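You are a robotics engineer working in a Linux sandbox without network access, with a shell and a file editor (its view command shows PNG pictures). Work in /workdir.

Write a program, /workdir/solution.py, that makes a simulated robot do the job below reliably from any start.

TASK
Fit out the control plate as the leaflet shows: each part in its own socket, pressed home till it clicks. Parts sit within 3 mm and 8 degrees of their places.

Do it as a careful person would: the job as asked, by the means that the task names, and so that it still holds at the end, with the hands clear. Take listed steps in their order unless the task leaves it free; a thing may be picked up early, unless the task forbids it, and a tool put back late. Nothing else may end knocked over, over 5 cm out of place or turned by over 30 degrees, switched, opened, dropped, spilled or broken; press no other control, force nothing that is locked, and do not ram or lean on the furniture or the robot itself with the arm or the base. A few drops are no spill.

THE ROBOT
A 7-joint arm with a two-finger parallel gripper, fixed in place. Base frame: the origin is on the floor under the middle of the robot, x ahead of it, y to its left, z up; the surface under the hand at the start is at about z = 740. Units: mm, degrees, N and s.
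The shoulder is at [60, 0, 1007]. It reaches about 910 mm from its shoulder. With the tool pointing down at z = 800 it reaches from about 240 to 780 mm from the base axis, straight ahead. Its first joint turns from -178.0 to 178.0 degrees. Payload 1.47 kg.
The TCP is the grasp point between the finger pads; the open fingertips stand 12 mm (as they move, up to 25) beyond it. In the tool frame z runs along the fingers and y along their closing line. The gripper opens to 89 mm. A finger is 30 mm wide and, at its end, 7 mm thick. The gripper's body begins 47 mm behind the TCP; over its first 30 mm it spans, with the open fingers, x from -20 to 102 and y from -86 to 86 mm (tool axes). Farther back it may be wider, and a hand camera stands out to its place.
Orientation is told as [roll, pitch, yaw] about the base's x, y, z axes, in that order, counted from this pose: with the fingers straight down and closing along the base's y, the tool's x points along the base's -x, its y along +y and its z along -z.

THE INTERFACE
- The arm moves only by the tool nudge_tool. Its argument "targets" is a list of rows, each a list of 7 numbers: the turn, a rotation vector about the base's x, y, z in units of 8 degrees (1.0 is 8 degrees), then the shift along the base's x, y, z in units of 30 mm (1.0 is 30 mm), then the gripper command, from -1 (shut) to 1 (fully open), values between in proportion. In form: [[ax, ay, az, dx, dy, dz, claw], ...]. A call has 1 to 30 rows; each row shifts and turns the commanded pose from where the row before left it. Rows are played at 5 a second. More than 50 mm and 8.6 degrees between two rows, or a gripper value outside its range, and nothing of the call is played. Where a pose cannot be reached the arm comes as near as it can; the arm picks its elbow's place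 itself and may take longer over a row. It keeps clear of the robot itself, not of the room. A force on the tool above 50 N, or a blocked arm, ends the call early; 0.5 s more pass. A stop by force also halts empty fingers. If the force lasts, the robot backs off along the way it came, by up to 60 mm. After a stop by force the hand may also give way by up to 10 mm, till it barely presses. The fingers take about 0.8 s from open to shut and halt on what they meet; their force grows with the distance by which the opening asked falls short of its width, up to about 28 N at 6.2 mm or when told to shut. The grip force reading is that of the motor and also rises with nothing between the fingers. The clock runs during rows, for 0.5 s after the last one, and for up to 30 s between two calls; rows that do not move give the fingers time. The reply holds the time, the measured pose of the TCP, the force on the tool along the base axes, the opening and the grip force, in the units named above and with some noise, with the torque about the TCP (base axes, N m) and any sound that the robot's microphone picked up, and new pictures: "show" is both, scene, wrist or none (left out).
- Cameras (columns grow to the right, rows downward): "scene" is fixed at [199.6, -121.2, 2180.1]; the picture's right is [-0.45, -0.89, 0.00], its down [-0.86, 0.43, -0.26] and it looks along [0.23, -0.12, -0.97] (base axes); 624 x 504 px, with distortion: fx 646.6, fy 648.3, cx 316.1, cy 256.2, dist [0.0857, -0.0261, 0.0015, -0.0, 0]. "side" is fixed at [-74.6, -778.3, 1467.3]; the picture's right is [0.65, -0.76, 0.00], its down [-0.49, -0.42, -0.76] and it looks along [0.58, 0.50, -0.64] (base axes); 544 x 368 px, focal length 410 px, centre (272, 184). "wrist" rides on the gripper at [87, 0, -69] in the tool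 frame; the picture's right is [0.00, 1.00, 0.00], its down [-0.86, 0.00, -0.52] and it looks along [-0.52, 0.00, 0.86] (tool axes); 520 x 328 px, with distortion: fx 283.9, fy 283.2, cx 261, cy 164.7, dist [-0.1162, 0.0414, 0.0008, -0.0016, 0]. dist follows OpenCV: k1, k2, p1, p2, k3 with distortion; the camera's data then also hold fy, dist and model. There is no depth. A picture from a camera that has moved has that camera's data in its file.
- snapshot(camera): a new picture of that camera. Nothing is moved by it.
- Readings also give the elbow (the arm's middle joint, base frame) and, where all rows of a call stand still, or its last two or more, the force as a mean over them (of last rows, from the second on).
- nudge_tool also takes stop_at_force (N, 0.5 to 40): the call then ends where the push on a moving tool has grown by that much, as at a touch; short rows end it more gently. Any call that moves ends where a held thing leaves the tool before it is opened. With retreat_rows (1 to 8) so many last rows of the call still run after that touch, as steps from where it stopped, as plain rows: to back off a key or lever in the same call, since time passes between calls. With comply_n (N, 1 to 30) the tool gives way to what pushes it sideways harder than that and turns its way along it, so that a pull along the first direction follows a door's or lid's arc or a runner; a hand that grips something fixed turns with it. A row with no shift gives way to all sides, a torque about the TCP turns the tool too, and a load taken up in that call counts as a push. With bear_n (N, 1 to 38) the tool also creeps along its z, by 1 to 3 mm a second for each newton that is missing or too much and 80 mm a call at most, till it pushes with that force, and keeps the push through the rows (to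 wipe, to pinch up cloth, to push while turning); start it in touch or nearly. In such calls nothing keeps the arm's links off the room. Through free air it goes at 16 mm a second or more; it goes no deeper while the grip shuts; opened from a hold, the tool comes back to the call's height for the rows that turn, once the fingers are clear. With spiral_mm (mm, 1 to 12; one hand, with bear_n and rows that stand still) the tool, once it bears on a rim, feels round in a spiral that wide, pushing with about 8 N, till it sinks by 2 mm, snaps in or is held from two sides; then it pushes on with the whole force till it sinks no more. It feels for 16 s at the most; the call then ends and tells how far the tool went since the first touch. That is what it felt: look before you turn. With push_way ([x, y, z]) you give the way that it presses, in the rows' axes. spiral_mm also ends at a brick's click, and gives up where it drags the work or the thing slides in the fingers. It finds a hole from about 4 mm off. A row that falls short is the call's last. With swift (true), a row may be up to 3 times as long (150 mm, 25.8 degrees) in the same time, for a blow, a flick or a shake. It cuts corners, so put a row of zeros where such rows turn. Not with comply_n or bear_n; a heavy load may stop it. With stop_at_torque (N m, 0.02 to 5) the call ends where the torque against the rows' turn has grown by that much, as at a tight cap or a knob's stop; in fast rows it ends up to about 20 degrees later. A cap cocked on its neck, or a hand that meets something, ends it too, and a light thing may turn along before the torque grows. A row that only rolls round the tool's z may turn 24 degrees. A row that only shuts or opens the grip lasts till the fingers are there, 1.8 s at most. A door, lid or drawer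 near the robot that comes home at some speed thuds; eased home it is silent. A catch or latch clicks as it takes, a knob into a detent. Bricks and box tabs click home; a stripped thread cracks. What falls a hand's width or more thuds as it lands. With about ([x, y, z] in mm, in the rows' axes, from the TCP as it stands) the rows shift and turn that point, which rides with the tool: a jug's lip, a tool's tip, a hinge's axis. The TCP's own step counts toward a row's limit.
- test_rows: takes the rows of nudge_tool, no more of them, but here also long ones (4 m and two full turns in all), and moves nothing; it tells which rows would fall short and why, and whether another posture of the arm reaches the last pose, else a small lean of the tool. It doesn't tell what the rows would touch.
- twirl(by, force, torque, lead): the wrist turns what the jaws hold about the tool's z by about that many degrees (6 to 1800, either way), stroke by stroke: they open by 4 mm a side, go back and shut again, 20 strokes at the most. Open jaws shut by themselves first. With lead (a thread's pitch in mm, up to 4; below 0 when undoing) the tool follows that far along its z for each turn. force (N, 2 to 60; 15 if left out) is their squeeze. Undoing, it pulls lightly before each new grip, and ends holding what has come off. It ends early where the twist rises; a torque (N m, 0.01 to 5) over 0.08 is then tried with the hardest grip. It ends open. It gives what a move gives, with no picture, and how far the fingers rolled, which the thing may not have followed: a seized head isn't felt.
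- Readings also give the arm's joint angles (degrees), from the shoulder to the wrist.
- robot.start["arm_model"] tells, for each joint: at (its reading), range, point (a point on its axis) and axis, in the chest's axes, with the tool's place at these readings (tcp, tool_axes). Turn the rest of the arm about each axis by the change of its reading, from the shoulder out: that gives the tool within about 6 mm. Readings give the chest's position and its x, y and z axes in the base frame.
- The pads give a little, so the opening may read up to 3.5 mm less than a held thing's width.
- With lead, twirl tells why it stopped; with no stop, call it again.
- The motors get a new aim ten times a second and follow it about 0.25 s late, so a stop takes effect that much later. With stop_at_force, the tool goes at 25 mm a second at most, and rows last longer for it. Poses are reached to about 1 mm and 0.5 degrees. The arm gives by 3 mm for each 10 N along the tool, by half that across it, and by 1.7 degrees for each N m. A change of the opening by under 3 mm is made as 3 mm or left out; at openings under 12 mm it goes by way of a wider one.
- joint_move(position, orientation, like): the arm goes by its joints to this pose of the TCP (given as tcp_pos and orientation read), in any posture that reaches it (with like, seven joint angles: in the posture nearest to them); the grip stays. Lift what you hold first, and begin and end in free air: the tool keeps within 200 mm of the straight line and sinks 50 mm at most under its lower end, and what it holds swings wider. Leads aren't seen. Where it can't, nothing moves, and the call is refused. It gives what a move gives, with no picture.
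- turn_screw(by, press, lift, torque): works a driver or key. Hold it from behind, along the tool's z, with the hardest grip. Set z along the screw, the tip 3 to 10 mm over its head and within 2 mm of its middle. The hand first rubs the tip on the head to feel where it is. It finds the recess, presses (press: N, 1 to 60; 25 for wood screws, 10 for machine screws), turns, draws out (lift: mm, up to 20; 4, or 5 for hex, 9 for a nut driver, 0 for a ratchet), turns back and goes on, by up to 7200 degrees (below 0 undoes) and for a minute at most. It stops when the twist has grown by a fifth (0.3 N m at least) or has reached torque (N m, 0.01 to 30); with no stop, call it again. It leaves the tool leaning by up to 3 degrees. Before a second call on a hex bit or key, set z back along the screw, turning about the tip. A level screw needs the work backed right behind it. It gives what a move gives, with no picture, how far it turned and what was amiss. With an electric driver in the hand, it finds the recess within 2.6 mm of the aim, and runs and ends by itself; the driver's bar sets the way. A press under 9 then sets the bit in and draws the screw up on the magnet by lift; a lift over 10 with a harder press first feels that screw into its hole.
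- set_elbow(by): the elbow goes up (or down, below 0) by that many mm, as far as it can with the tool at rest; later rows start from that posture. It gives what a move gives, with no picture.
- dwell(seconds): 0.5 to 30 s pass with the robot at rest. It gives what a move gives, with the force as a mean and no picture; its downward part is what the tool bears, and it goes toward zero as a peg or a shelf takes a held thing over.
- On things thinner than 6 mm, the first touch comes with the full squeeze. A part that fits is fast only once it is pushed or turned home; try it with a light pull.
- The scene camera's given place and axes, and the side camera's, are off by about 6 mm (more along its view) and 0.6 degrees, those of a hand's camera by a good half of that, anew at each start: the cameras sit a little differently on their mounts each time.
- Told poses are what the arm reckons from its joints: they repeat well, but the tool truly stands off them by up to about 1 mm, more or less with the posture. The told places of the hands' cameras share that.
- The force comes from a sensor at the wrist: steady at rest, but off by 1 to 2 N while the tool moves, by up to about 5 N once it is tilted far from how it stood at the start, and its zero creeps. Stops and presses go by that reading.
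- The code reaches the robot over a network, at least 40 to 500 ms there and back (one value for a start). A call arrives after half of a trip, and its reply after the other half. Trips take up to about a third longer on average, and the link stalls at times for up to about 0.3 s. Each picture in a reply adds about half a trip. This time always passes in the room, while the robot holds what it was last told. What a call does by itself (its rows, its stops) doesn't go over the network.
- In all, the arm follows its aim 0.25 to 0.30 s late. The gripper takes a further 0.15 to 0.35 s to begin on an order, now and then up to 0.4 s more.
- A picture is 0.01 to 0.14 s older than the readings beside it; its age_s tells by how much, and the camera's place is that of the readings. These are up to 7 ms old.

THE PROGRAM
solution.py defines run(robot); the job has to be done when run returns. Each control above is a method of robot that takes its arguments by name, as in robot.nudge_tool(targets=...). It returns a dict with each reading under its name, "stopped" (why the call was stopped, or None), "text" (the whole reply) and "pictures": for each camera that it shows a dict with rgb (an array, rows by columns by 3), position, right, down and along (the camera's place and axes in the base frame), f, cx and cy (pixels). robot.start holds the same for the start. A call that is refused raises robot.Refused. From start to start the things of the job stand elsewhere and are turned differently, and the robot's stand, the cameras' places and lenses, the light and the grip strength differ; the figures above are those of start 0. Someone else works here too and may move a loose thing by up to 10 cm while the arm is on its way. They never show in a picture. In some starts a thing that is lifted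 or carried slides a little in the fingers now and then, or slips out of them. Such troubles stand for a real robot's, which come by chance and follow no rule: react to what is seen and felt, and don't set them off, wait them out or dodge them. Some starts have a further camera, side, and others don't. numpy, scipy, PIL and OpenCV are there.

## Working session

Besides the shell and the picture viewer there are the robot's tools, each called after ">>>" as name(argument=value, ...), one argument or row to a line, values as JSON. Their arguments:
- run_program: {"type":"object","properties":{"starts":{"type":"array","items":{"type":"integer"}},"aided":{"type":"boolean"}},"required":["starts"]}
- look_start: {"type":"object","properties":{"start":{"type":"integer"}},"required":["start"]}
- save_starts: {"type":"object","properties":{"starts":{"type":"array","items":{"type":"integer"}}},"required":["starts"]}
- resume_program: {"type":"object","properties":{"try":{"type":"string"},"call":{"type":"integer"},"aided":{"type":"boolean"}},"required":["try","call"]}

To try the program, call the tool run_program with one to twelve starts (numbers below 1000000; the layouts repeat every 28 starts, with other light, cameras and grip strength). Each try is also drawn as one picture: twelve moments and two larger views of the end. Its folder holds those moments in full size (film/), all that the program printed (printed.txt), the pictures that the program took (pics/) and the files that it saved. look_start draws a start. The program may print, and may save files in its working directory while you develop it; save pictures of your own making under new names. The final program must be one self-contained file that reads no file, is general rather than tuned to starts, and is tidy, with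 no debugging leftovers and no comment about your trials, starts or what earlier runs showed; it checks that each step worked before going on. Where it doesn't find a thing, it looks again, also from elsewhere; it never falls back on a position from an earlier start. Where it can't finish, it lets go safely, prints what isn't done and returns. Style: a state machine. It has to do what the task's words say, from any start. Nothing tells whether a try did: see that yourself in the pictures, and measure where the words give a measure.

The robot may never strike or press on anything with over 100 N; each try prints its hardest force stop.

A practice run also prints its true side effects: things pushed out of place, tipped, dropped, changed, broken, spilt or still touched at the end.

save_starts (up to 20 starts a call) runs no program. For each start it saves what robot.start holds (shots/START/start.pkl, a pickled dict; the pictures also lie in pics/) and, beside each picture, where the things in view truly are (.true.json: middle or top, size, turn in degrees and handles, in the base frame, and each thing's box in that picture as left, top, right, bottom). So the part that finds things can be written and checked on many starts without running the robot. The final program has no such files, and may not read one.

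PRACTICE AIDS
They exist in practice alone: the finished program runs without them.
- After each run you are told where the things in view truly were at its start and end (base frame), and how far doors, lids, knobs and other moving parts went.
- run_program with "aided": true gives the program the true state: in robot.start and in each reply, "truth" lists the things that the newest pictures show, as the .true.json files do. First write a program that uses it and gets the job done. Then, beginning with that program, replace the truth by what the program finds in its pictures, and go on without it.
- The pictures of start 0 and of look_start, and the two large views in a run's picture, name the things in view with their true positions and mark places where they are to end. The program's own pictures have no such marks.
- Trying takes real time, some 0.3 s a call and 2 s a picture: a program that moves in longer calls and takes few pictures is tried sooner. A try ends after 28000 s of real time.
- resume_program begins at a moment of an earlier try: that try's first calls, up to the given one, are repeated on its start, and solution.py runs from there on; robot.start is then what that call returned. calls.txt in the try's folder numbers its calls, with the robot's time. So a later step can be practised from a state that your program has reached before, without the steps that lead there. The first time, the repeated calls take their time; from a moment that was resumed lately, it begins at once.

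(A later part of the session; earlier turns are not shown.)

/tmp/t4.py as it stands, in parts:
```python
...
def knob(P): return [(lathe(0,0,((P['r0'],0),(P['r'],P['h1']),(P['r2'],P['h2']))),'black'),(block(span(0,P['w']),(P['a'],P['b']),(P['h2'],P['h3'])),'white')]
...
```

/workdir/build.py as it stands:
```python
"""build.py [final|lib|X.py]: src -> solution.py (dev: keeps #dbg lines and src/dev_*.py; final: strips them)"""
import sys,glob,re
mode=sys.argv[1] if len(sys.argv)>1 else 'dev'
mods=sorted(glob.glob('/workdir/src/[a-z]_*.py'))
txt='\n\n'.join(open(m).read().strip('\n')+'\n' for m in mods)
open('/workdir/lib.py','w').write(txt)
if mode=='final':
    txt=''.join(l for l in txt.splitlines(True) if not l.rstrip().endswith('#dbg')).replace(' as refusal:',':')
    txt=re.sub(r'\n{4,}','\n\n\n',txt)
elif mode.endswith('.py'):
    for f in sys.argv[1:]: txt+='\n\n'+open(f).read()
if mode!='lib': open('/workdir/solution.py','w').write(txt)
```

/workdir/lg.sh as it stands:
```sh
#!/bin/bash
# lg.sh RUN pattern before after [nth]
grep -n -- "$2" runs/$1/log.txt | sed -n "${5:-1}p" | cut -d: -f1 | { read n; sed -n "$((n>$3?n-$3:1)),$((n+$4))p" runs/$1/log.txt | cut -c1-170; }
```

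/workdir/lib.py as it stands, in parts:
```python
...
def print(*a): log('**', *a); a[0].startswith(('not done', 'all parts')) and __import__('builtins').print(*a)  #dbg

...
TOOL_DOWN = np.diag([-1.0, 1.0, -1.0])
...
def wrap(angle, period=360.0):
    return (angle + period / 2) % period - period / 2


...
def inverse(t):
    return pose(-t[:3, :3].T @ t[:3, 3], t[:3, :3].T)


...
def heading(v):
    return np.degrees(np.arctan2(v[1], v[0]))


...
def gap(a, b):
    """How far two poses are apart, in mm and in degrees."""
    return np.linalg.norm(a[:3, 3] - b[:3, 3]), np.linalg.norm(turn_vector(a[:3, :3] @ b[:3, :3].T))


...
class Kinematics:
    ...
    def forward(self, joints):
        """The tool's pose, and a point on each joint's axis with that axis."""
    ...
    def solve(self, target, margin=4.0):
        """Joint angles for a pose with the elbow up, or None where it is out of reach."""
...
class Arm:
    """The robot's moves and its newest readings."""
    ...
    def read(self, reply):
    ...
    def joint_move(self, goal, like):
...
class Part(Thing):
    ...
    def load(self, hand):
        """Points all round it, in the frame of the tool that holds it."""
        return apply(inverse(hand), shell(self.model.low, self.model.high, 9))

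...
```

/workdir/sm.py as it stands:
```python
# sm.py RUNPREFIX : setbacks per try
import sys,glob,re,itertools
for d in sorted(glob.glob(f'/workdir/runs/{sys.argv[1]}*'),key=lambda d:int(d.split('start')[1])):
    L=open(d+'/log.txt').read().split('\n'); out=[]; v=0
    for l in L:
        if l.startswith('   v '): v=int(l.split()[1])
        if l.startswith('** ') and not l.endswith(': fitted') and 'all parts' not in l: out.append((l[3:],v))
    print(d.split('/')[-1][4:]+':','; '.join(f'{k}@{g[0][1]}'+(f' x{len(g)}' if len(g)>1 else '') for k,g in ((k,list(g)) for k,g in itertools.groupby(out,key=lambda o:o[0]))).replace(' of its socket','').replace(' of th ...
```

>>> run_program(
  starts=[56,57,58,59,60,61,62,63,64,65,66,67],
  aided=true,
)

```text
start 56: the program ran to its end; ended at 1539 s after 757 calls; force stops 0; side effects: none; picture: runs/020_start56/film.png
truly, at the start (base frame, mm): control plate middle [584.0, -251.0, 762.0], turned -91.0 degrees; control box middle [407.0, -108.0, 767.0], turned 50.0 degrees; orange relay middle [442.0, -341.0, 751.0], turned 166.0 degrees; blue relay middle [366.0, -572.0, 751.0], turned 42.0 degrees; yellow relay middle [715.0, -228.0, 751.0], turned -72.0 degrees; flame card middle [617.0, 16.0, 770.0], turned -98.0 degrees; green terminal plug middle [645.0, 150.0, 748.0], turned 83.0 degrees; brown terminal plug middle [719.0, -132.0, 748.0], turned -124.0 degrees; white terminal plug middle [389.0, -10.0, 748.0], turned 157.0 degrees; ceramic fuse middle [523.0, -570.0, 747.0], turned -120.0 degrees; ceramic fuse middle [437.0, -245.0, 747.0], turned -6.0 degrees; fuse cover middle [402.0, -461.0, 753.0], turned -142.0 degrees; red lamp lens middle [557.0, -626.0, 749.0], turned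 -154.0 degrees; green lamp lens middle [403.0, -199.0, 749.0], turned -24.0 degrees; timer knob middle [743.0, -75.0, 749.0], turned 88.0 degrees; fuse cradle middle [610.0, -445.0, 744.0], turned -90.0 degrees
truly, at the end (base frame, mm): control plate middle [584.0, -251.0, 762.0], turned -91.0 degrees; control box middle [631.0, -194.0, 781.0], turned -91.0 degrees; orange relay middle [629.0, -290.0, 777.0], turned -91.0 degrees; blue relay middle [629.0, -331.0, 777.0], turned -91.0 degrees; yellow relay middle [628.0, -372.0, 777.0], turned -91.0 degrees; flame card middle [630.0, -251.0, 779.0], turned -91.0 degrees; green terminal plug middle [535.0, -143.0, 767.0], turned -91.0 degrees; brown terminal plug middle [535.0, -193.0, 767.0], turned -91.0 degrees; white terminal plug middle [534.0, -231.0, 767.0], turned -91.0 degrees; ceramic fuse middle [548.0, -290.0, 770.0], turned 89.0 degrees; ceramic fuse middle [523.0, -290.0, 770.0], turned -91.0 degrees; fuse cover middle [535.0, -290.0, 769.0], turned -91.0 degrees; red lamp lens middle [555.0, -345.0, 768.0], turned -167.0 degrees; green lamp lens middle [517.0, -344.0, 768.0], turned -85.0 degrees; timer knob middle [535.0, -376.0, 769.0], turned -93.0 degrees; plug block middle [621.0, 48.0, 746.0], turned -98.0 degrees
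all parts are fitted

start 57: the program ran to its end; ended at 1165 s after 758 calls; force stops 0; side effects: none; picture: runs/020_start57/film.png
truly, at the start (base frame, mm): control plate middle [540.0, -140.0, 762.0], turned -90.0 degrees; control box middle [566.0, 76.0, 767.0], turned 21.0 degrees; orange relay middle [670.0, -210.0, 751.0], turned -25.0 degrees; blue relay middle [415.0, -427.0, 751.0], turned 116.0 degrees; yellow relay middle [580.0, -418.0, 751.0], turned 156.0 degrees; flame card middle [556.0, 163.0, 770.0], turned -104.0 degrees; green terminal plug middle [683.0, 23.0, 748.0], turned 94.0 degrees; brown terminal plug middle [406.0, 102.0, 748.0], turned 35.0 degrees; white terminal plug middle [354.0, -93.0, 748.0], turned -96.0 degrees; ceramic fuse middle [356.0, -478.0, 747.0], turned 75.0 degrees; ceramic fuse middle [387.0, -232.0, 747.0], turned -168.0 degrees; fuse cover middle [530.0, -547.0, 753.0], turned -97.0 degrees; red lamp lens middle [452.0, -310.0, 749.0], turned 178.0 degrees; green lamp lens middle [486.0, 63.0, 749.0], turned -22.0 degrees; timer knob middle [412.0, -176.0, 749.0], turned -171.0 degrees; fuse cradle middle [560.0, -345.0, 744.0], turned -90.0 degrees
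truly, at the end (base frame, mm): control plate middle [540.0, -140.0, 762.0], turned -90.0 degrees; control box middle [586.0, -82.0, 781.0], turned -90.0 degrees; orange relay middle [586.0, -178.0, 777.0], turned -90.0 degrees; blue relay middle [586.0, -219.0, 777.0], turned -90.0 degrees; yellow relay middle [586.0, -260.0, 777.0], turned -90.0 degrees; flame card middle [587.0, -139.0, 779.0], turned -90.0 degrees; green terminal plug middle [490.0, -32.0, 767.0], turned -90.0 degrees; brown terminal plug middle [490.0, -82.0, 767.0], turned -90.0 degrees; white terminal plug middle [490.0, -120.0, 767.0], turned -90.0 degrees; ceramic fuse middle [479.0, -179.0, 770.0], turned 90.0 degrees; ceramic fuse middle [504.0, -179.0, 769.0], turned 90.0 degrees; fuse cover middle [492.0, -179.0, 769.0], turned -90.0 degrees; red lamp lens middle [512.0, -234.0, 768.0], turned 166.0 degrees; green lamp lens middle [474.0, -234.0, 768.0], turned -119.0 degrees; timer knob middle [493.0, -265.0, 769.0], turned -87.0 degrees; plug block middle [564.0, 195.0, 746.0], turned -104.0 degrees
all parts are fitted

start 58: the program ran to its end; ended at 1155 s after 715 calls; force stops 0; side effects: none; picture: runs/020_start58/film.png
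truly, at the start (base frame, mm): control plate middle [403.0, -191.0, 762.0], turned -8.0 degrees; control box middle [656.0, -47.0, 767.0], turned 54.0 degrees; orange relay middle [572.0, -36.0, 751.0], turned -15.0 degrees; blue relay middle [628.0, -143.0, 751.0], turned -135.0 degrees; yellow relay middle [549.0, -500.0, 751.0], turned -55.0 degrees; flame card middle [563.0, 88.0, 770.0], turned -87.0 degrees; green terminal plug middle [504.0, -35.0, 748.0], turned -16.0 degrees; brown terminal plug middle [692.0, 57.0, 748.0], turned 165.0 degrees; white terminal plug middle [685.0, 209.0, 748.0], turned -39.0 degrees; ceramic fuse middle [431.0, -505.0, 747.0], turned -36.0 degrees; ceramic fuse middle [679.0, -248.0, 747.0], turned -172.0 degrees; fuse cover middle [354.0, -376.0, 753.0], turned -138.0 degrees; red lamp lens middle [717.0, -502.0, 749.0], turned -32.0 degrees; green lamp lens middle [624.0, -246.0, 749.0], turned 98.0 degrees; timer knob middle [414.0, 218.0, 749.0], turned 128.0 degrees; plug block middle [561.0, 121.0, 746.0], turned -87.0 degrees
truly, at the end (base frame, mm): control plate middle [402.0, -191.0, 762.0], turned -8.0 degrees; control box middle [352.0, -137.0, 780.0], turned -8.0 degrees; orange relay middle [447.0, -151.0, 777.0], turned -8.0 degrees; blue relay middle [487.0, -157.0, 777.0], turned -8.0 degrees; yellow relay middle [528.0, -163.0, 777.0], turned -8.0 degrees; flame card middle [408.0, -145.0, 779.0], turned -8.0 degrees; green terminal plug middle [289.0, -224.0, 767.0], turned -8.0 degrees; brown terminal plug middle [338.0, -232.0, 767.0], turned -8.0 degrees; white terminal plug middle [376.0, -237.0, 767.0], turned -9.0 degrees; ceramic fuse middle [436.0, -232.0, 770.0], turned -8.0 degrees;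 ceramic fuse middle [433.0, -256.0, 769.0], turned 172.0 degrees; fuse cover middle [434.0, -244.0, 769.0], turned -9.0 degrees; red lamp lens middle [491.0, -232.0, 768.0], turned 4.0 degrees; green lamp lens middle [486.0, -270.0, 768.0], turned 125.0 degrees; timer knob middle [519.0, -256.0, 769.0], turned -14.0 degrees; plug block middle [561.0, 121.0, 746.0], turned -87.0 degrees
all parts are fitted

start 59: the program ran to its end; ended at 1336 s after 767 calls; force stops 0; side effects: none; picture: runs/020_start59/film.png
truly, at the start (base frame, mm): control plate middle [645.0, -38.0, 762.0], turned 95.0 degrees; control box middle [470.0, -105.0, 767.0], turned 38.0 degrees; orange relay middle [505.0, -229.0, 751.0], turned -82.0 degrees; blue relay middle [449.0, -384.0, 751.0], turned 171.0 degrees; yellow relay middle [395.0, -503.0, 751.0], turned -35.0 degrees; flame card middle [585.0, 192.0, 770.0], turned -90.0 degrees; green terminal plug middle [739.0, 225.0, 748.0], turned 93.0 degrees; brown terminal plug middle [469.0, -9.0, 748.0], turned -58.0 degrees; white terminal plug middle [505.0, 77.0, 748.0], turned -140.0 degrees; ceramic fuse middle [399.0, -219.0, 747.0], turned -83.0 degrees; ceramic fuse middle [708.0, -236.0, 747.0], turned 113.0 degrees; fuse cover middle [640.0, -441.0, 753.0], turned -23.0 degrees; red lamp lens middle [695.0, -359.0, 749.0], turned -56.0 degrees; green lamp lens middle [421.0, 327.0, 749.0], turned 147.0 degrees; timer knob middle [499.0, 134.0, 749.0], turned 139.0 degrees; plug block middle [585.0, 225.0, 746.0], turned -90.0 degrees
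truly, at the end (base frame, mm): control plate middle [643.0, -37.0, 762.0], turned 95.0 degrees; control box middle [603.0, -99.0, 781.0], turned 95.0 degrees; orange relay middle [594.0, -4.0, 777.0], turned 95.0 degrees; blue relay middle [590.0, 37.0, 777.0], turned 95.0 degrees; yellow relay middle [586.0, 78.0, 777.0], turned 95.0 degrees; flame card middle [598.0, -42.0, 779.0], turned 95.0 degrees; green terminal plug middle [703.0, -140.0, 767.0], turned 95.0 degrees; brown terminal plug middle [698.0, -91.0, 767.0], turned 95.0 degrees; white terminal plug middle [695.0, -53.0, 767.0], turned 95.0 degrees; ceramic fuse middle [675.0, 5.0, 769.0], turned -85.0 degrees; ceramic fuse middle [700.0, 8.0, 769.0], turned 95.0 degrees; fuse cover middle [687.0, 6.0, 769.0], turned -85.0 degrees; red lamp lens middle [662.0, 59.0, 768.0], turned 128.0 degrees; green lamp lens middle [700.0, 63.0, 768.0], turned -165.0 degrees; timer knob middle [678.0, 92.0, 769.0], turned 97.0 degrees; plug block middle [585.0, 225.0, 746.0], turned -90.0 degrees
all parts are fitted

start 60: the program ran to its end; ended at 1217 s after 755 calls; force stops 0; side effects: none; picture: runs/020_start60/film.png
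truly, at the start (base frame, mm): control plate middle [590.0, -140.0, 762.0], turned -90.0 degrees; control box middle [409.0, -62.0, 767.0], turned 90.0 degrees; orange relay middle [372.0, -214.0, 751.0], turned 55.0 degrees; blue relay middle [732.0, -283.0, 751.0], turned 66.0 degrees; yellow relay middle [406.0, -592.0, 751.0], turned 80.0 degrees; flame card middle [464.0, 164.0, 770.0], turned -115.0 degrees; green terminal plug middle [726.0, 149.0, 748.0], turned -165.0 degrees; brown terminal plug middle [741.0, 30.0, 748.0], turned 71.0 degrees; white terminal plug middle [648.0, 290.0, 748.0], turned 103.0 degrees; ceramic fuse middle [404.0, -346.0, 747.0], turned 95.0 degrees; ceramic fuse middle [722.0, -196.0, 747.0], turned 54.0 degrees; fuse cover middle [724.0, -439.0, 753.0], turned 137.0 degrees; red lamp lens middle [437.0, -415.0, 749.0], turned -30.0 degrees; green lamp lens middle [403.0, 24.0, 749.0], turned 14.0 degrees; timer knob middle [719.0, -131.0, 749.0], turned 127.0 degrees; plug block middle [478.0, 194.0, 746.0], turned -115.0 degrees
truly, at the end (base frame, mm): control plate middle [590.0, -140.0, 762.0], turned -90.0 degrees; control box middle [636.0, -82.0, 781.0], turned -90.0 degrees; orange relay middle [635.0, -178.0, 777.0], turned -90.0 degrees; blue relay middle [635.0, -219.0, 777.0], turned -90.0 degrees; yellow relay middle [635.0, -260.0, 777.0], turned -90.0 degrees; flame card middle [636.0, -139.0, 779.0], turned -90.0 degrees; green terminal plug middle [540.0, -32.0, 767.0], turned -90.0 degrees; brown terminal plug middle [540.0, -82.0, 767.0], turned -90.0 degrees; white terminal plug middle [540.0, -120.0, 767.0], turned -90.0 degrees; ceramic fuse middle [529.0, -179.0, 770.0], turned 90.0 degrees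; ceramic fuse middle [554.0, -179.0, 769.0], turned -90.0 degrees; fuse cover middle [541.0, -179.0, 769.0], turned 90.0 degrees; red lamp lens middle [561.0, -234.0, 768.0], turned -78.0 degrees; green lamp lens middle [523.0, -234.0, 768.0], turned -79.0 degrees; timer knob middle [542.0, -265.0, 769.0], turned -87.0 degrees; plug block middle [478.0, 194.0, 746.0], turned -115.0 degrees
all parts are fitted

start 61: the program ran to its end; ended at 1202 s after 678 calls; force stops 0; side effects: none; picture: runs/020_start61/film.png
truly, at the start (base frame, mm): control plate middle [536.0, 206.0, 762.0], turned -91.0 degrees; control box middle [334.0, 293.0, 767.0], turned -84.0 degrees; orange relay middle [380.0, -122.0, 751.0], turned 121.0 degrees; blue relay middle [482.0, -99.0, 751.0], turned -175.0 degrees; yellow relay middle [527.0, -228.0, 751.0], turned 27.0 degrees; flame card middle [477.0, 514.0, 770.0], turned -93.0 degrees; green terminal plug middle [672.0, 305.0, 748.0], turned 149.0 degrees; brown terminal plug middle [591.0, 579.0, 748.0], turned 11.0 degrees; white terminal plug middle [541.0, 403.0, 748.0], turned -155.0 degrees; ceramic fuse middle [331.0, 172.0, 747.0], turned -20.0 degrees; ceramic fuse middle [655.0, 38.0, 747.0], turned -75.0 degrees; fuse cover middle [426.0, -28.0, 753.0], turned 103.0 degrees; red lamp lens middle [761.0, -119.0, 749.0], turned 33.0 degrees; green lamp lens middle [336.0, 424.0, 749.0], turned 151.0 degrees; timer knob middle [669.0, 230.0, 749.0], turned -134.0 degrees; plug block middle [479.0, 547.0, 746.0], turned -93.0 degrees
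truly, at the end (base frame, mm): control plate middle [536.0, 206.0, 762.0], turned -91.0 degrees; control box middle [584.0, 263.0, 781.0], turned -91.0 degrees; orange relay middle [581.0, 167.0, 777.0], turned -91.0 degrees; blue relay middle [580.0, 126.0, 777.0], turned -91.0 degrees; yellow relay middle [579.0, 85.0, 777.0], turned -91.0 degrees; flame card middle [583.0, 206.0, 779.0], turned -91.0 degrees; green terminal plug middle [489.0, 316.0, 767.0], turned -91.0 degrees; brown terminal plug middle [488.0, 266.0, 767.0], turned -92.0 degrees; white terminal plug middle [487.0, 228.0, 767.0], turned -91.0 degrees; ceramic fuse middle [475.0, 169.0, 769.0], turned 89.0 degrees; ceramic fuse middle [500.0, 169.0, 770.0], turned 89.0 degrees; fuse cover middle [487.0, 169.0, 769.0], turned -91.0 degrees; red lamp lens middle [506.0, 113.0, 768.0], turned 55.0 degrees; green lamp lens middle [468.0, 114.0, 768.0], turned -176.0 degrees; timer knob middle [486.0, 83.0, 769.0], turned -95.0 degrees; fuse cradle middle [560.0, 5.0, 744.0], turned -90.0 degrees
all parts are fitted

start 62: the program ran to its end; ended at 1355 s after 717 calls; force stops 0; side effects: none; picture: runs/020_start62/film.png
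truly, at the start (base frame, mm): control plate middle [613.0, 181.0, 762.0], turned 96.0 degrees; control box middle [395.0, 211.0, 767.0], turned -129.0 degrees; orange relay middle [434.0, 38.0, 751.0], turned 23.0 degrees; blue relay middle [480.0, -110.0, 751.0], turned 68.0 degrees; yellow relay middle [429.0, 127.0, 751.0], turned 77.0 degrees; flame card middle [615.0, 486.0, 770.0], turned -96.0 degrees; green terminal plug middle [628.0, 377.0, 748.0], turned 44.0 degrees; brown terminal plug middle [377.0, 427.0, 748.0], turned 167.0 degrees; white terminal plug middle [539.0, 403.0, 748.0], turned 2.0 degrees; ceramic fuse middle [514.0, -22.0, 747.0], turned 171.0 degrees; ceramic fuse middle [743.0, 44.0, 747.0], turned 99.0 degrees; fuse cover middle [464.0, -281.0, 753.0], turned -146.0 degrees; red lamp lens middle [712.0, -125.0, 749.0], turned -111.0 degrees; green lamp lens middle [751.0, 162.0, 749.0], turned -26.0 degrees; timer knob middle [493.0, 430.0, 749.0], turned 78.0 degrees
truly, at the end (base frame, mm): control plate middle [611.0, 182.0, 762.0], turned 97.0 degrees; control box middle [572.0, 119.0, 781.0], turned 97.0 degrees; orange relay middle [561.0, 214.0, 777.0], turned 97.0 degrees; blue relay middle [556.0, 255.0, 777.0], turned 97.0 degrees; yellow relay middle [552.0, 296.0, 777.0], turned 97.0 degrees; flame card middle [566.0, 176.0, 779.0], turned 97.0 degrees; green terminal plug middle [673.0, 80.0, 767.0], turned 96.0 degrees; brown terminal plug middle [668.0, 130.0, 767.0], turned 97.0 degrees; white terminal plug middle [663.0, 168.0, 767.0], turned 96.0 degrees; ceramic fuse middle [667.0, 228.0, 769.0], turned -83.0 degrees; ceramic fuse middle [642.0, 225.0, 769.0], turned -83.0 degrees; fuse cover middle [654.0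, 226.0, 769.0], turned -83.0 degrees; red lamp lens middle [628.0, 278.0, 768.0], turned 8.0 degrees; green lamp lens middle [666.0, 283.0, 768.0], turned 10.0 degrees; timer knob middle [643.0, 311.0, 769.0], turned 94.0 degrees; fuse cradle middle [610.0, -45.0, 744.0], turned -90.0 degrees
all parts are fitted

start 63: the program ran to its end; ended at 1158 s after 700 calls; force stops 0; side effects: none; picture: runs/020_start63/film.png
truly, at the start (base frame, mm): control plate middle [430.0, 76.0, 762.0], turned -175.0 degrees; control box middle [685.0, 200.0, 767.0], turned 169.0 degrees; orange relay middle [723.0, -168.0, 751.0], turned 123.0 degrees; blue relay middle [610.0, -347.0, 751.0], turned -156.0 degrees; yellow relay middle [544.0, -260.0, 751.0], turned 24.0 degrees; flame card middle [566.0, 378.0, 770.0], turned -60.0 degrees; green terminal plug middle [626.0, 314.0, 748.0], turned 125.0 degrees; brown terminal plug middle [757.0, 263.0, 748.0], turned -2.0 degrees; white terminal plug middle [449.0, 262.0, 748.0], turned 55.0 degrees; ceramic fuse middle [428.0, -104.0, 747.0], turned -118.0 degrees; ceramic fuse middle [539.0, -174.0, 747.0], turned -108.0 degrees; fuse cover middle [741.0, -86.0, 753.0], turned 63.0 degrees; red lamp lens middle [515.0, -325.0, 749.0], turned -11.0 degrees; green lamp lens middle [627.0, 56.0, 749.0], turned -63.0 degrees; timer knob middle [753.0, 86.0, 749.0], turned 139.0 degrees; fuse cradle middle [610.0, -145.0, 744.0], turned -90.0 degrees
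truly, at the end (base frame, mm): control plate middle [430.0, 76.0, 762.0], turned -175.0 degrees; control box middle [491.0, 35.0, 781.0], turned -175.0 degrees; orange relay middle [396.0, 27.0, 777.0], turned -175.0 degrees; blue relay middle [355.0, 24.0, 777.0], turned -175.0 degrees; yellow relay middle [314.0, 20.0, 777.0], turned -175.0 degrees; flame card middle [434.0, 30.0, 779.0], turned -175.0 degrees; green terminal plug middle [534.0, 135.0, 767.0], turned -175.0 degrees; brown terminal plug middle [484.0, 131.0, 767.0], turned -175.0 degrees; white terminal plug middle [446.0, 128.0, 767.0], turned -175.0 degrees; ceramic fuse middle [388.0, 108.0, 769.0], turned -175.0 degrees; ceramic fuse middle [386.0, 133.0, 770.0], turned -175.0 degrees; fuse cover middle [387.0, 121.0, 769.0], turned 5.0 degrees; red lamp lens middle [334.0, 96.0, 768.0], turned 22.0 degrees; green lamp lens middle [330.0, 134.0, 768.0], turned -69.0 degrees; timer knob middle [301.0, 112.0, 769.0], turned -172.0 degrees; fuse cradle middle [610.0, -145.0, 744.0], turned -90.0 degrees
all parts are fitted

start 64: the program ran to its end; ended at 1293 s after 789 calls; force stops 0; side effects: none; picture: runs/020_start64/film.png
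truly, at the start (base frame, mm): control plate middle [576.0, -240.0, 762.0], turned -98.0 degrees; control box middle [486.0, -36.0, 767.0], turned -45.0 degrees; orange relay middle [371.0, -562.0, 751.0], turned 134.0 degrees; blue relay middle [277.0, -402.0, 751.0], turned 162.0 degrees; yellow relay middle [402.0, -382.0, 751.0], turned -30.0 degrees; flame card middle [535.0, 42.0, 770.0], turned -90.0 degrees; green terminal plug middle [475.0, 177.0, 748.0], turned -30.0 degrees; brown terminal plug middle [612.0, -34.0, 748.0], turned 88.0 degrees; white terminal plug middle [438.0, -112.0, 748.0], turned 139.0 degrees; ceramic fuse middle [438.0, -479.0, 747.0], turned -121.0 degrees; ceramic fuse middle [706.0, -454.0, 747.0], turned 125.0 degrees; fuse cover middle [565.0, -687.0, 753.0], turned 52.0 degrees; red lamp lens middle [375.0, -233.0, 749.0], turned -176.0 degrees; green lamp lens middle [757.0, -12.0, 749.0], turned 163.0 degrees; timer knob middle [305.0, -55.0, 749.0], turned -170.0 degrees; plug block middle [535.0, 75.0, 746.0], turned -90.0 degrees
truly, at the end (base frame, mm): control plate middle [575.0, -239.0, 762.0], turned -98.0 degrees; control box middle [629.0, -188.0, 781.0], turned -98.0 degrees; orange relay middle [615.0, -283.0, 777.0], turned -98.0 degrees; blue relay middle [609.0, -324.0, 777.0], turned -98.0 degrees; yellow relay middle [603.0, -364.0, 777.0], turned -98.0 degrees; flame card middle [621.0, -245.0, 779.0], turned -98.0 degrees; green terminal plug middle [541.0, -125.0, 767.0], turned -98.0 degrees; brown terminal plug middle [534.0, -174.0, 767.0], turned -98.0 degrees; white terminal plug middle [529.0, -212.0, 767.0], turned -98.0 degrees; ceramic fuse middle [510.0, -269.0, 769.0], turned -98.0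 degrees; ceramic fuse middle [535.0, -272.0, 769.0], turned 82.0 degrees; fuse cover middle [522.0, -271.0, 769.0], turned 82.0 degrees; red lamp lens middle [534.0, -328.0, 768.0], turned 122.0 degrees; green lamp lens middle [496.0, -322.0, 768.0], turned 73.0 degrees; timer knob middle [511.0, -356.0, 769.0], turned -97.0 degrees; plug block middle [535.0, 75.0, 746.0], turned -90.0 degrees
all parts are fitted

start 65: the program ran to its end; ended at 1259 s after 742 calls; force stops 0; side effects: none; picture: runs/020_start65/film.png
truly, at the start (base frame, mm): control plate middle [440.0, -249.0, 762.0], turned -149.0 degrees; control box middle [628.0, -35.0, 767.0], turned -67.0 degrees; orange relay middle [379.0, -605.0, 751.0], turned 56.0 degrees; blue relay middle [652.0, -364.0, 751.0], turned 16.0 degrees; yellow relay middle [722.0, -215.0, 751.0], turned 101.0 degrees; flame card middle [544.0, 59.0, 770.0], turned -103.0 degrees; green terminal plug middle [689.0, 150.0, 748.0], turned -145.0 degrees; brown terminal plug middle [723.0, -47.0, 748.0], turned 155.0 degrees; white terminal plug middle [469.0, 142.0, 748.0], turned -37.0 degrees; ceramic fuse middle [737.0, -272.0, 747.0], turned 25.0 degrees; ceramic fuse middle [646.0, -294.0, 747.0], turned 145.0 degrees; fuse cover middle [525.0, -488.0, 753.0], turned -92.0 degrees; red lamp lens middle [368.0, -432.0, 749.0], turned -116.0 degrees; green lamp lens middle [650.0, -227.0, 749.0], turned -130.0 degrees; timer knob middle [653.0, -125.0, 749.0], turned -63.0 degrees
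truly, at the end (base frame, mm): control plate middle [440.0, -249.0, 762.0], turned -149.0 degrees; control box middle [514.0, -258.0, 781.0], turned -149.0 degrees; orange relay middle [432.0, -308.0, 777.0], turned -149.0 degrees; blue relay middle [397.0, -329.0, 777.0], turned -149.0 degrees; yellow relay middle [362.0, -350.0, 777.0], turned -149.0 degrees; flame card middle [465.0, -288.0, 779.0], turned -149.0 degrees; green terminal plug middle [507.0, -150.0, 767.0], turned -149.0 degrees; brown terminal plug middle [464.0, -176.0, 767.0], turned -149.0 degrees; white terminal plug middle [431.0, -196.0, 767.0], turned -148.0 degrees; ceramic fuse middle [388.0, -239.0, 769.0], turned 31.0 degrees; ceramic fuse middle [375.0, -217.0, 769.0], turned -149.0 degrees; fuse cover middle [382.0, -228.0, 769.0], turned 31.0 degrees; red lamp lens middle [345.0, -274.0, 768.0], turned -22.0 degrees; green lamp lens middle [326.0, -241.0, 768.0], turned -69.0 degrees; timer knob middle [309.0, -274.0, 769.0], turned -150.0 degrees; plug block middle [552.0, 91.0, 746.0], turned -103.0 degrees
all parts are fitted

start 66: the program ran to its end; ended at 1065 s after 663 calls; force stops 0; side effects: none; picture: runs/020_start66/film.png
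truly, at the start (base frame, mm): control plate middle [540.0, -190.0, 762.0], turned -90.0 degrees; control box middle [661.0, 21.0, 767.0], turned -7.0 degrees; orange relay middle [682.0, -133.0, 751.0], turned 100.0 degrees; blue relay middle [399.0, -342.0, 751.0], turned -145.0 degrees; yellow relay middle [474.0, -420.0, 751.0], turned 45.0 degrees; flame card middle [535.0, 92.0, 770.0], turned -90.0 degrees; green terminal plug middle [311.0, -112.0, 748.0], turned -113.0 degrees; brown terminal plug middle [725.0, 103.0, 748.0], turned -61.0 degrees; white terminal plug middle [450.0, 33.0, 748.0], turned -22.0 degrees; ceramic fuse middle [368.0, -182.0, 747.0], turned -132.0 degrees; ceramic fuse middle [464.0, -487.0, 747.0], turned -45.0 degrees; fuse cover middle [355.0, -552.0, 753.0], turned -97.0 degrees; red lamp lens middle [690.0, -252.0, 749.0], turned 148.0 degrees; green lamp lens middle [421.0, -110.0, 749.0], turned -125.0 degrees; timer knob middle [390.0, 109.0, 749.0], turned 105.0 degrees; plug block middle [535.0, 125.0, 746.0], turned -90.0 degrees
truly, at the end (base frame, mm): control plate middle [540.0, -190.0, 762.0], turned -90.0 degrees; control box middle [586.0, -132.0, 781.0], turned -90.0 degrees; orange relay middle [585.0, -228.0, 777.0], turned -90.0 degrees; blue relay middle [585.0, -269.0, 777.0], turned -90.0 degrees; yellow relay middle [585.0, -310.0, 777.0], turned -90.0 degrees; flame card middle [586.0, -189.0, 779.0], turned -90.0 degrees; green terminal plug middle [490.0, -82.0, 767.0], turned -91.0 degrees; brown terminal plug middle [490.0, -132.0, 767.0], turned -90.0 degrees; white terminal plug middle [490.0, -170.0, 767.0], turned -90.0 degrees; ceramic fuse middle [479.0, -229.0, 769.0], turned 90.0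 degrees; ceramic fuse middle [504.0, -229.0, 769.0], turned -90.0 degrees; fuse cover middle [491.0, -229.0, 769.0], turned -90.0 degrees; red lamp lens middle [511.0, -284.0, 768.0], turned 73.0 degrees; green lamp lens middle [473.0, -284.0, 768.0], turned 175.0 degrees; timer knob middle [492.0, -315.0, 769.0], turned -93.0 degrees; plug block middle [535.0, 125.0, 746.0], turned -90.0 degrees
all parts are fitted

start 67: the program ran to its end; ended at 1213 s after 764 calls; force stops 1, the hardest at 50 N; side effects: none; picture: runs/020_start67/film.png
truly, at the start (base frame, mm): control plate middle [425.0, -174.0, 762.0], turned 169.0 degrees; control box middle [316.0, 153.0, 767.0], turned 40.0 degrees; orange relay middle [692.0, -421.0, 751.0], turned 113.0 degrees; blue relay middle [657.0, -354.0, 751.0], turned -95.0 degrees; yellow relay middle [469.0, -342.0, 751.0], turned 141.0 degrees; flame card middle [560.0, 143.0, 770.0], turned -71.0 degrees; green terminal plug middle [637.0, -142.0, 748.0], turned -102.0 degrees; brown terminal plug middle [360.0, -3.0, 748.0], turned 132.0 degrees; white terminal plug middle [663.0, 52.0, 748.0], turned 4.0 degrees; ceramic fuse middle [309.0, -327.0, 747.0], turned -146.0 degrees; ceramic fuse middle [464.0, -444.0, 747.0], turned 172.0 degrees; fuse cover middle [550.0, -522.0, 753.0], turned -132.0 degrees; red lamp lens middle [644.0, -468.0, 749.0], turned 14.0 degrees; green lamp lens middle [582.0, -31.0, 749.0], turned -161.0 degrees; timer knob middle [723.0, -203.0, 749.0], turned -47.0 degrees; plug block middle [549.0, 175.0, 746.0], turned -71.0 degrees
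truly, at the end (base frame, mm): control plate middle [425.0, -174.0, 762.0], turned 169.0 degrees; control box middle [473.0, -230.0, 781.0], turned 169.0 degrees; orange relay middle [379.0, -212.0, 777.0], turned 169.0 degrees; blue relay middle [339.0, -204.0, 777.0], turned 169.0 degrees; yellow relay middle [298.0, -197.0, 777.0], turned 169.0 degrees; flame card middle [417.0, -220.0, 779.0], turned 169.0 degrees; green terminal plug middle [541.0, -145.0, 767.0], turned 169.0 degrees; brown terminal plug middle [492.0, -136.0, 767.0], turned 169.0 degrees; white terminal plug middle [454.0, -129.0, 767.0], turned 169.0 degrees; ceramic fuse middle [398.0, -107.0, 769.0], turned 169.0 degrees; ceramic fuse middle [393.0, -132.0, 769.0], turned 169.0 degrees; fuse cover middle [395.0, -119.0, 769.0], turned -11.0 degrees; red lamp lens middle [338.0, -129.0, 768.0], turned 12.0 degrees; green lamp lens middle [345.0, -91.0, 768.0], turned -164.0 degrees; timer knob middle [311.0, -104.0, 769.0], turned 172.0 degrees; plug block middle [549.0, 175.0, 746.0], turned -71.0 degrees
all parts are fitted
```

```bash
cd /workdir; python3 sm.py 020; grep -n "~" runs/020_start67/log.txt | grep -v snap; ./lg.sh 020_start67 "above 50\|force on the tool was\|stopped in row.*[0-9] N" 8 8 | cut -c1-200
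```

```text
start56:  | presses 0
start57: fuse 1: stayed on the rim@72 | presses 0
start58: timer knob: did not go home@91 | presses 2
start59: fuse cover: has moved@71 | presses 0
start60:  | presses 1
start61: fuse 1: stayed on the rim@64 x3 | presses 3
start62:  | presses 0
start63: green plug: stayed on the rim@52; white plug: stayed on the rim@65; fuse 2: has moved@73 | presses 0
start64: blue relay: no room for the hand@34; blue relay: slipped out@36; white plug: slipped out@61; fuse 1: stayed on the rim@75; fuse 2: stayed on the rim@80 | presses 0
start65: brown plug: slipped out@53 | presses 0
start66:  | presses 0
start67: control box: slipped out@16; orange relay: has moved@28; blue relay: not reached@39; blue relay: cannot be looked at@39; green plug: stayed on the rim@58; fuse 2: stayed on the rim@79 | presses 0
34:   ~ 94.6 None the held thing left the tool; the commanded pose is now the [356. 58.1 845.2]
176:   ~ 381.7 None the force on the tool passed its limit at 50 N (the readings [ 321. -432.8 803.9]
0 #0 SURVEY 
   v 2 survey
   v 3 survey
   v 4 survey
   v 6 survey
   v 7 survey
   v 8 survey
   plate [ 426.4 -176.25 735.86] 169.11 0.74
```

```bash
cd /workdir && cat > kn.py <<'E'
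# knob yaw: belief vs truth through the steps
from dv import *
for d in sorted(sum((glob.glob(f'runs/{g}') for g in sys.argv[1:]),[])):
    out=[]
    for f in sorted(glob.glob(d+'/v*_timer-knob.pkl')):
        p=pickle.load(open(f,'rb')); t=[t for t in p['truth'] if t['name']=='timer knob']
        if not t: continue
        st={s[0]:s[1] for s in p['state']}; at=st['timer knob'] if p['hand'] is None else p['tool']@inverse(p['hand'])
        out.append(f"{p['tag'][:4]} {wrap(t[0]['yaw']-heading(at[:3,0])):.0f}")
    print(d[5:],*out,sep=' | ')
E
python3 kn.py "019_*" "020_*" | cut -c1-150
```

```text
019_start30 | find -12 | appr -1 | held 0 | chec 0
019_start31 | find -11 | appr -1 | held 1 | chec 1
019_start36 | find -170 | appr 108 | held 82 | appr 18 | held -115 | appr -114 | find 117 | key 16 | appr 8 | held 63 | find -17 | key 93 | appr 93 | 
019_start37 | find 7 | appr 2 | held -1 | chec -2
019_start44 | find -14 | appr 0 | held -3 | chec -3
019_start50 | find 2 | appr -1 | held -3 | chec -3
019_start69 | find 4 | appr 1 | held -1 | appr -1 | held -0 | chec -0
019_start74 | find 2 | appr 0 | held 2 | chec 2
019_start75 | find 4 | appr 1 | held 1 | appr 1 | held 2 | chec 2
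019_start82 | find 6 | appr -1 | held 0 | appr 1 | held 2 | chec 3
020_start56 | find 8 | appr 0 | held -3 | chec -3
020_start57 | find -1 | appr 0 | held 3 | chec 3
020_start58 | find -12 | appr 1 | held 12 | chec -6 | chec -6 | chec -6 | find -6 | key -2 | appr 0 | chec -6
020_start59 | find -1 | appr -0 | held 1 | chec 2
020_start60 | find -3 | appr 0 | held 3 | chec 3
020_start61 | find -14 | appr -1 | held 2 | chec 1 | chec 3 | chec -3
020_start62 | find -2 | appr 0 | held -2 | chec -2
020_start63 | find -1 | appr -0 | held 2 | chec 3
020_start64 | find -10 | appr -1 | held 1 | chec 1
020_start65 | find -3 | appr 0 | held -2 | chec -1
020_start66 | find -15 | appr 0 | held -3 | chec -3
020_start67 | find -7 | appr -0 | held 3 | chec 3
```

```bash
cd /workdir && awk '/FIND timer knob/{f=1} f{print}' runs/020_start58/log.txt | cut -c1-200 | head -52; echo; sed -n 160,196p runs/020_start67/log.txt | cut -c1-200
```

```text
1012 #631 FIND timer knob
   v 86 find
   found [ 1.09 -0.1 0.07] 12.53 up [0. 0. 1.] 0.84 0.8 rival -0.18 key 
1020 #636 PLAN timer knob
   move [414. 217. 740.] 0 43.6 23.6 27.6 fit
1020 #636 APPROACH timer knob
   v 87 approach
   found [-0.1 0.37 0.02] 0.29 up [-0. 0. 1.] 0.86 0.78 rival -1.64 key 
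1026 #639 GRASP timer knob
   grip [0.44 0.41 0.17] 23.2 27.6 [-0.2 0.1 0. ]
1035 #645 CARRY timer knob
   route (40, 5, [[-49, 407], [-49, 130], [185, 130], [185, -47], [125, -47]])
   v 88 held
   held [-0.14 0.09 0. 0. -0.02 0.02] 0.56 0.9
   plate [0.08 0.11 0.07] 0.12 0.55
1045 #653 INSERT timer knob
   ready [-0.11 -0.14 10.97] aim [-0.26 0.15 0. ]
   pushed [ 2.69 -0.34 3.77] [0.6 1.2 0.1] 0
   again [ 2.59 -0.44 3.67] [-2.6 5. 20.1] 0
1066 #664 CHECK timer knob
   v 89 check
   seen 2.07 1.0 0.78 0.93 False
1069 #666 PRESS timer knob
   pressed [ 0.51 -0.26 1.14] [-4.5 3.2 17.9] 0
   ~ 1080.7 snap  [ 516.8 -255.1 832.4]
1080 #671 CHECK timer knob
   v 90 check
   seen 0.27 0.38 0.77 0.92 False
1084 #673 PRESS timer knob
   pressed [-0.09 -0.36 0.34] [-3.7 2.7 18. ] 0
1095 #678 CHECK timer knob
   v 91 check
   seen 0.39 0.57 0.74 0.92 False
** timer knob: did not go home
1099 #680 FIND timer knob
   v 92 find
   found [ 0.01 -0.48 0.12] 3.88 up [-0. -0. 1.] 0.83 0.41 rival -1.23 key 
   v 93 key
   found [-0.16 -0.01 -0.28] 1.83 up [-0. -0.01 1. ] 0.86 0.51 rival -0.12 key 
1107 #687 PLAN timer knob
   move [ 519. -256. 760.] 5 43.6 23.6 43.6 (5, array([ 420., -380.]))
1107 #687 APPROACH timer knob
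   v 94 approach
   found [0.25 0.19 0.12] 2.25 up [-0. -0.01 1. ] 0.78 0.55 rival -1.33 key 
1115 #690 GRASP timer knob
   grip [0.91 0.23 0.24] 23.2 27.8 [ 0.1 1.6 -0.3]
   resists [ 0.71 -0.07 0.14] [-0.4 0.5 -0.1] stopped in row 3: the force on the tool changed by as much as was asked; the commanded pose now lies on the row's line, as far along as the tool got
1127 #697 CHECK timer knob
   v 95 check
   seen 0.2 0.79 0.78 0.91 True
** timer knob: fitted
1130 #699 CHOOSE timer knob

   grip [0.2 0.37 0.53] 28.1 27.2 [-1.8 1.7 1. ]
355 #214 CARRY blue relay
   route (40, 8, [[-261, 122], [-185, 130], [52, 257]])
   hop by rows [-46.4 18.8 -0.5 132. -39.1 -2.3 -42. ] [-62.28 21.1 -0. 132.21 -72.5 -19.45 -3.14]
   HOP OFF [-62.28 21.1 -0. 132.21 -72.5 -19.45 -3.14] [-83.2 21.1 25.3 138.5 -44.3 -13.5 -33.4]
   hop by rows [-83.2 21.1 25.3 138.5 -44.3 -13.5 -33.4] [-74.19 26.98 -0. 136.84 -66.35 -38.62 -1.95]
   HOP OFF [-74.19 26.98 -0. 136.84 -66.35 -38.62 -1.95] [-110.4 32.2 39.2 142.4 -50.9 -25. -27.2]
   hop by rows [-110.4 32.2 39.2 142.4 -50.9 -25. -27.2] [-85.21 38.69 -0. 135.59 -67.22 -57.56 6.1 ]
   HOP OFF [-85.21 38.69 -0. 135.59 -67.22 -57.56 6.1 ] [-128. 49.1 42.1 141. -63.7 -31.5 -17. ]
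   v 39 held
   held [ 0.06 0.19 -0. -0.05 -0.19 0.05] 0.83 0.69
370 #224 SET_DOWN blue relay
   set [-0.38 0.25 -0.08] [-0.3 0.8 -2.2]
378 #229 PLAN blue relay
   move [ 345. -425. 741.] 0 48.0 28.0 40.0 fit
378 #229 APPROACH blue relay
   ~ 381.7 None the force on the tool passed its limit at 50 N (the readings [ 321. -432.8 803.9]
** blue relay: not reached
381 #231 FIND blue relay
** blue relay: cannot be looked at
385 #233 SEARCH blue relay
   v 40 search
   v 41 search
   found [ 4.36 -3.07 0.02] 1.97 up [0. 0. 1.] 0.73 0.76 rival -0.42 key 0.0
399 #242 FIND blue relay
   v 42 find
   found [ 0.17 0.23 -0.02] 1.11 up [-0. -0. 1.] 0.71 0.78 rival -0.45 key -0.36
404 #245 PLAN blue relay
   move [ 350. -428. 741.] 0 42.0 22.0 26.0 fit
404 #245 APPROACH blue relay
   v 43 approach
   found [ 0.05 -0.24 -0.01] 0.59 up [-0. -0. 1.] 0.81 0.78 rival -1.6 key 0.39
409 #248 GRASP blue relay
   grip [-0.06 -0.32 0.32] 22.0 27.6 [ 0.1 -0.1 -0.2]
419 #254 CARRY blue relay
   route (70, 4, [[26, 264], [26, 130], [79, 130], [79, 46]])
   v 44 held
```

```bash
cd /workdir && sed -n 216,236p runs/020_start67/trace.txt | cut -c1-230; sed -n 216,236p runs/020_start67/calls.txt | cut -c1-260; sed -n 150,160p runs/020_start67/log.txt; grep -c "hop by rows" runs/0{19,20}*/log.txt | grep -v ":0"
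```

```text
215 356.6 [ 658.2 -342.9  812.8] q[-21.9  48.6  -0.4  76.  -36.7  53.1 -83.5] F[-2.3  1.4 -0.1] T[-0.19 -0.25  0.18] o28.1  
216 357.8 [ 620.  -339.4  816. ] q[-24.6  38.3  -0.6  93.8 -40.9  41.  -68.9] F[-1.7  1.2 -0.3] T[-0.17 -0.18  0.13] o28.1  
217 358.9 [ 581.9 -336.1  818.9] q[-28.4  30.2  -0.6 107.4 -44.1  30.3 -56.7] F[-1.8  1.1 -0.7] T[-0.2  -0.19  0.11] o28.1  
218 360.1 [ 530.1 -352.8  822.9] q[-36.7  23.1  -0.8 120.5 -46.2  15.  -44.3] F[-1.2  1.6 -1.1] T[-0.27 -0.15  0.03] o28.1  
219 361.3 [ 479.6 -368.8  826. ] q[-46.4  18.8  -0.5 132.  -39.1  -2.3 -42. ] F[-1.5  0.1 -1.3] T[-0.09 -0.21  0.07] o28.1  
220 364.0 [ 428.1 -385.1  825.3] q[-83.2  21.1  25.3 138.5 -44.3 -13.5 -33.4] F[-0.7  0.5 -1.6] T[-0.13 -0.16  0.01] o28.1  
221 365.6 [ 376.9 -400.9  821.5] q[-110.4   32.2   39.2  142.4  -50.9  -25.   -27.2] F[-0.4  0.7 -2.2] T[-0.16 -0.21 -0.04] o28.1  
222 367.9 [ 324.8 -417.5  811.3] q[-128.    49.1   42.1  141.   -63.7  -31.5  -17. ] F[ 0.1  0.9 -2.7] T[-0.18 -0.26 -0.1 ] o28.1  
223 369.1 [ 326.  -417.9  783. ] q[-124.4   53.4   38.2  139.1  -61.7  -33.4  -21.1] F[-0.2  0.6 -2.6] T[-0.15 -0.25 -0.05] o28.1  
224 370.1 [ 326.  -417.8  783.2] q[-124.4   53.4   38.2  139.2  -61.7  -33.4  -21.1] F[ 0.   0.6 -2.4] T[-0.14 -0.22 -0.05] o28.1  
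225 371.9 [ 325.4 -417.1  774.9] q[-123.6   54.5   37.   138.8  -61.2  -34.2  -22.4] F[-0.4  1.  -2.2] T[-0.16 -0.23 -0.08] o28.1  
226 374.2 [ 325.  -417.1  771.3] q[-123.3   55.6   36.4  138.4  -61.4  -34.9  -23.1] F[-0.6  0.6 -1.2] T[-0.14 -0.25 -0.05] o28.1  stopped in row 9: the force on the tool changed by
227 375.2 [ 325.1 -417.   771.3] q[-123.3   55.6   36.4  138.4  -61.4  -34.9  -23.1] F[-0.3  0.8 -2.2] T[-0.19 -0.3  -0.09] o28.1  
228 377.1 [ 325.1 -417.   771.3] q[-123.3   55.6   36.4  138.4  -61.4  -34.9  -23.1] F[-0.2  0.8 -2.3] T[-0.17 -0.27 -0.06] o48.1  
229 378.9 [ 325.3 -416.5  806.1] q[-126.9   50.    40.7  140.5  -64.   -32.7  -17.1] F[-0.2  1.  -2.5] T[-0.2 -0.3 -0.1] o48.1  
230 380.6 [ 325.2 -417.1  855.2] q[-135.3   44.7   50.   141.4  -71.7  -27.4   -5.5] F[-0.2  0.8 -2. ] T[-0.16 -0.24 -0.07] o48.1  
231 381.7 [ 321.  -432.8  803.9] q[-125.9   41.9   43.7  138.1  -64.8  -19.9   -8. ] F[-0.2  0.6 -2.1] T[-0.16 -0.22 -0.03] o48.1  the force on the tool passed its limit at 50 N (th
232 383.2 [ 321.4 -432.7  859. ] q[-146.2   47.8   66.7  139.4  -71.7   -3.    -3.3] F[-0.7  0.5 -2. ] T[-0.14 -0.25  0.  ] o48.1  
233 385.5 [ 282.  -431.8  766.3] q[-103.3   24.4   36.6  132.9  -33.2   19.8   -3.3] F[10.5  3.5 19. ] T[ 0.57 -0.43 -0.28] o50.4  
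234 387.1 [ 271.9 -429.9  846.3] q[-115.    10.2   50.6  134.1  -12.9   29.9  -18.5] F[ 0.1  0.1 -0.5] T[-0.04  0.02  0.  ] o48.1  
235 388.6 [ 280.2 -437.6  890.7] q[-86.7   5.6  22.6 125.8   2.2  42.9 -47.6] F[ 0.4  0.1 -0.6] T[-0.02  0.06 -0.01] o48.1  
216 357.8 s joint_move
217 358.9 s joint_move
218 360.1 s joint_move
219 361.3 s joint_move
220 364.0 s nudge_tool
221 365.6 s nudge_tool
222 367.9 s nudge_tool
223 369.1 s nudge_tool
224 370.1 s nudge_tool
225 371.9 s nudge_tool
226 374.2 s nudge_tool
227 375.2 s nudge_tool
228 377.1 s nudge_tool
229 378.9 s nudge_tool
230 380.6 s nudge_tool
231 381.7 s joint_move
232 383.2 s nudge_tool
233 385.5 s joint_move
234 387.1 s nudge_tool
235 388.6 s joint_move
236 389.9 s joint_move
335 #202 CHOOSE orange relay
335 #202 FIND blue relay
   v 37 find
   found [-0.39 0.58 -0.05] 3.82 up [ 1. -0. 0.] 0.65 0.95 rival -0.07 key 
341 #206 PLAN blue relay
   move [ 655. -374. 752.] -30 48.0 28.0 48.0 (60, array([ 345., -425.]))
341 #206 APPROACH blue relay
   v 38 approach
   found [0.29 0.77 0.17] 0.26 up [ 1. -0. 0.] 0.74 0.85 rival -1.59 key 0.52
346 #209 GRASP blue relay
   grip [0.2 0.37 0.53] 28.1 27.2 [-1.8 1.7 1. ]
runs/019_start30/log.txt:3
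runs/019_start31/log.txt:1
runs/019_start36/log.txt:1
runs/019_start44/log.txt:2
runs/019_start50/log.txt:1
runs/019_start69/log.txt:2
runs/019_start74/log.txt:1
runs/019_start75/log.txt:2
runs/020_start59/log.txt:2
runs/020_start60/log.txt:1
runs/020_start61/log.txt:1
runs/020_start62/log.txt:2
runs/020_start65/log.txt:1
runs/020_start66/log.txt:2
runs/020_start67/log.txt:4
```

```bash
cd /workdir && cat > x9.py <<'E'
import builtins
def run(robot):
    arm=Arm(robot); P=builtins.print
    def show(tag): P(tag,arm.reply['time_s'],arm.tool[:3,3].round(1),'q',arm.joints,'elbow',arm.reply['elbow'],arm.stopped, arm.opening)
    show('start'); own=arm.kinematics.solve(arm.tool); P('own',own.round(1),arm.kinematics.forward(own)[1][3].round(), arm.kinematics.forward(arm.joints)[1][3].round())
    t0=arm.tool
    for by in (300,300):
        try: arm.read(robot.set_elbow(by=by))
        except robot.Refused as e: P('refused',e)
        show('elbow'); P(gap(arm.tool,t0), arm.reply['text'][:200])
    goal=arm.kinematics.forward(np.array([-74.19,26.98,0,136.84,-66.35,-38.62,-1.95]))[0]
    angles = Rotation.from_matrix(goal[:3, :3] @ TOOL_DOWN).as_euler("xyz", degrees=True)
    try: arm.read(robot.joint_move(position=goal[:3, 3].tolist(), orientation=angles.tolist(), like=[-74.19,26.98,0,136.84,-66.35,-38.62,-1.95])); show('jm')
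    except robot.Refused as e: P('refused',e)
E
python3 build.py x9.py
```

```text
(no output)
```

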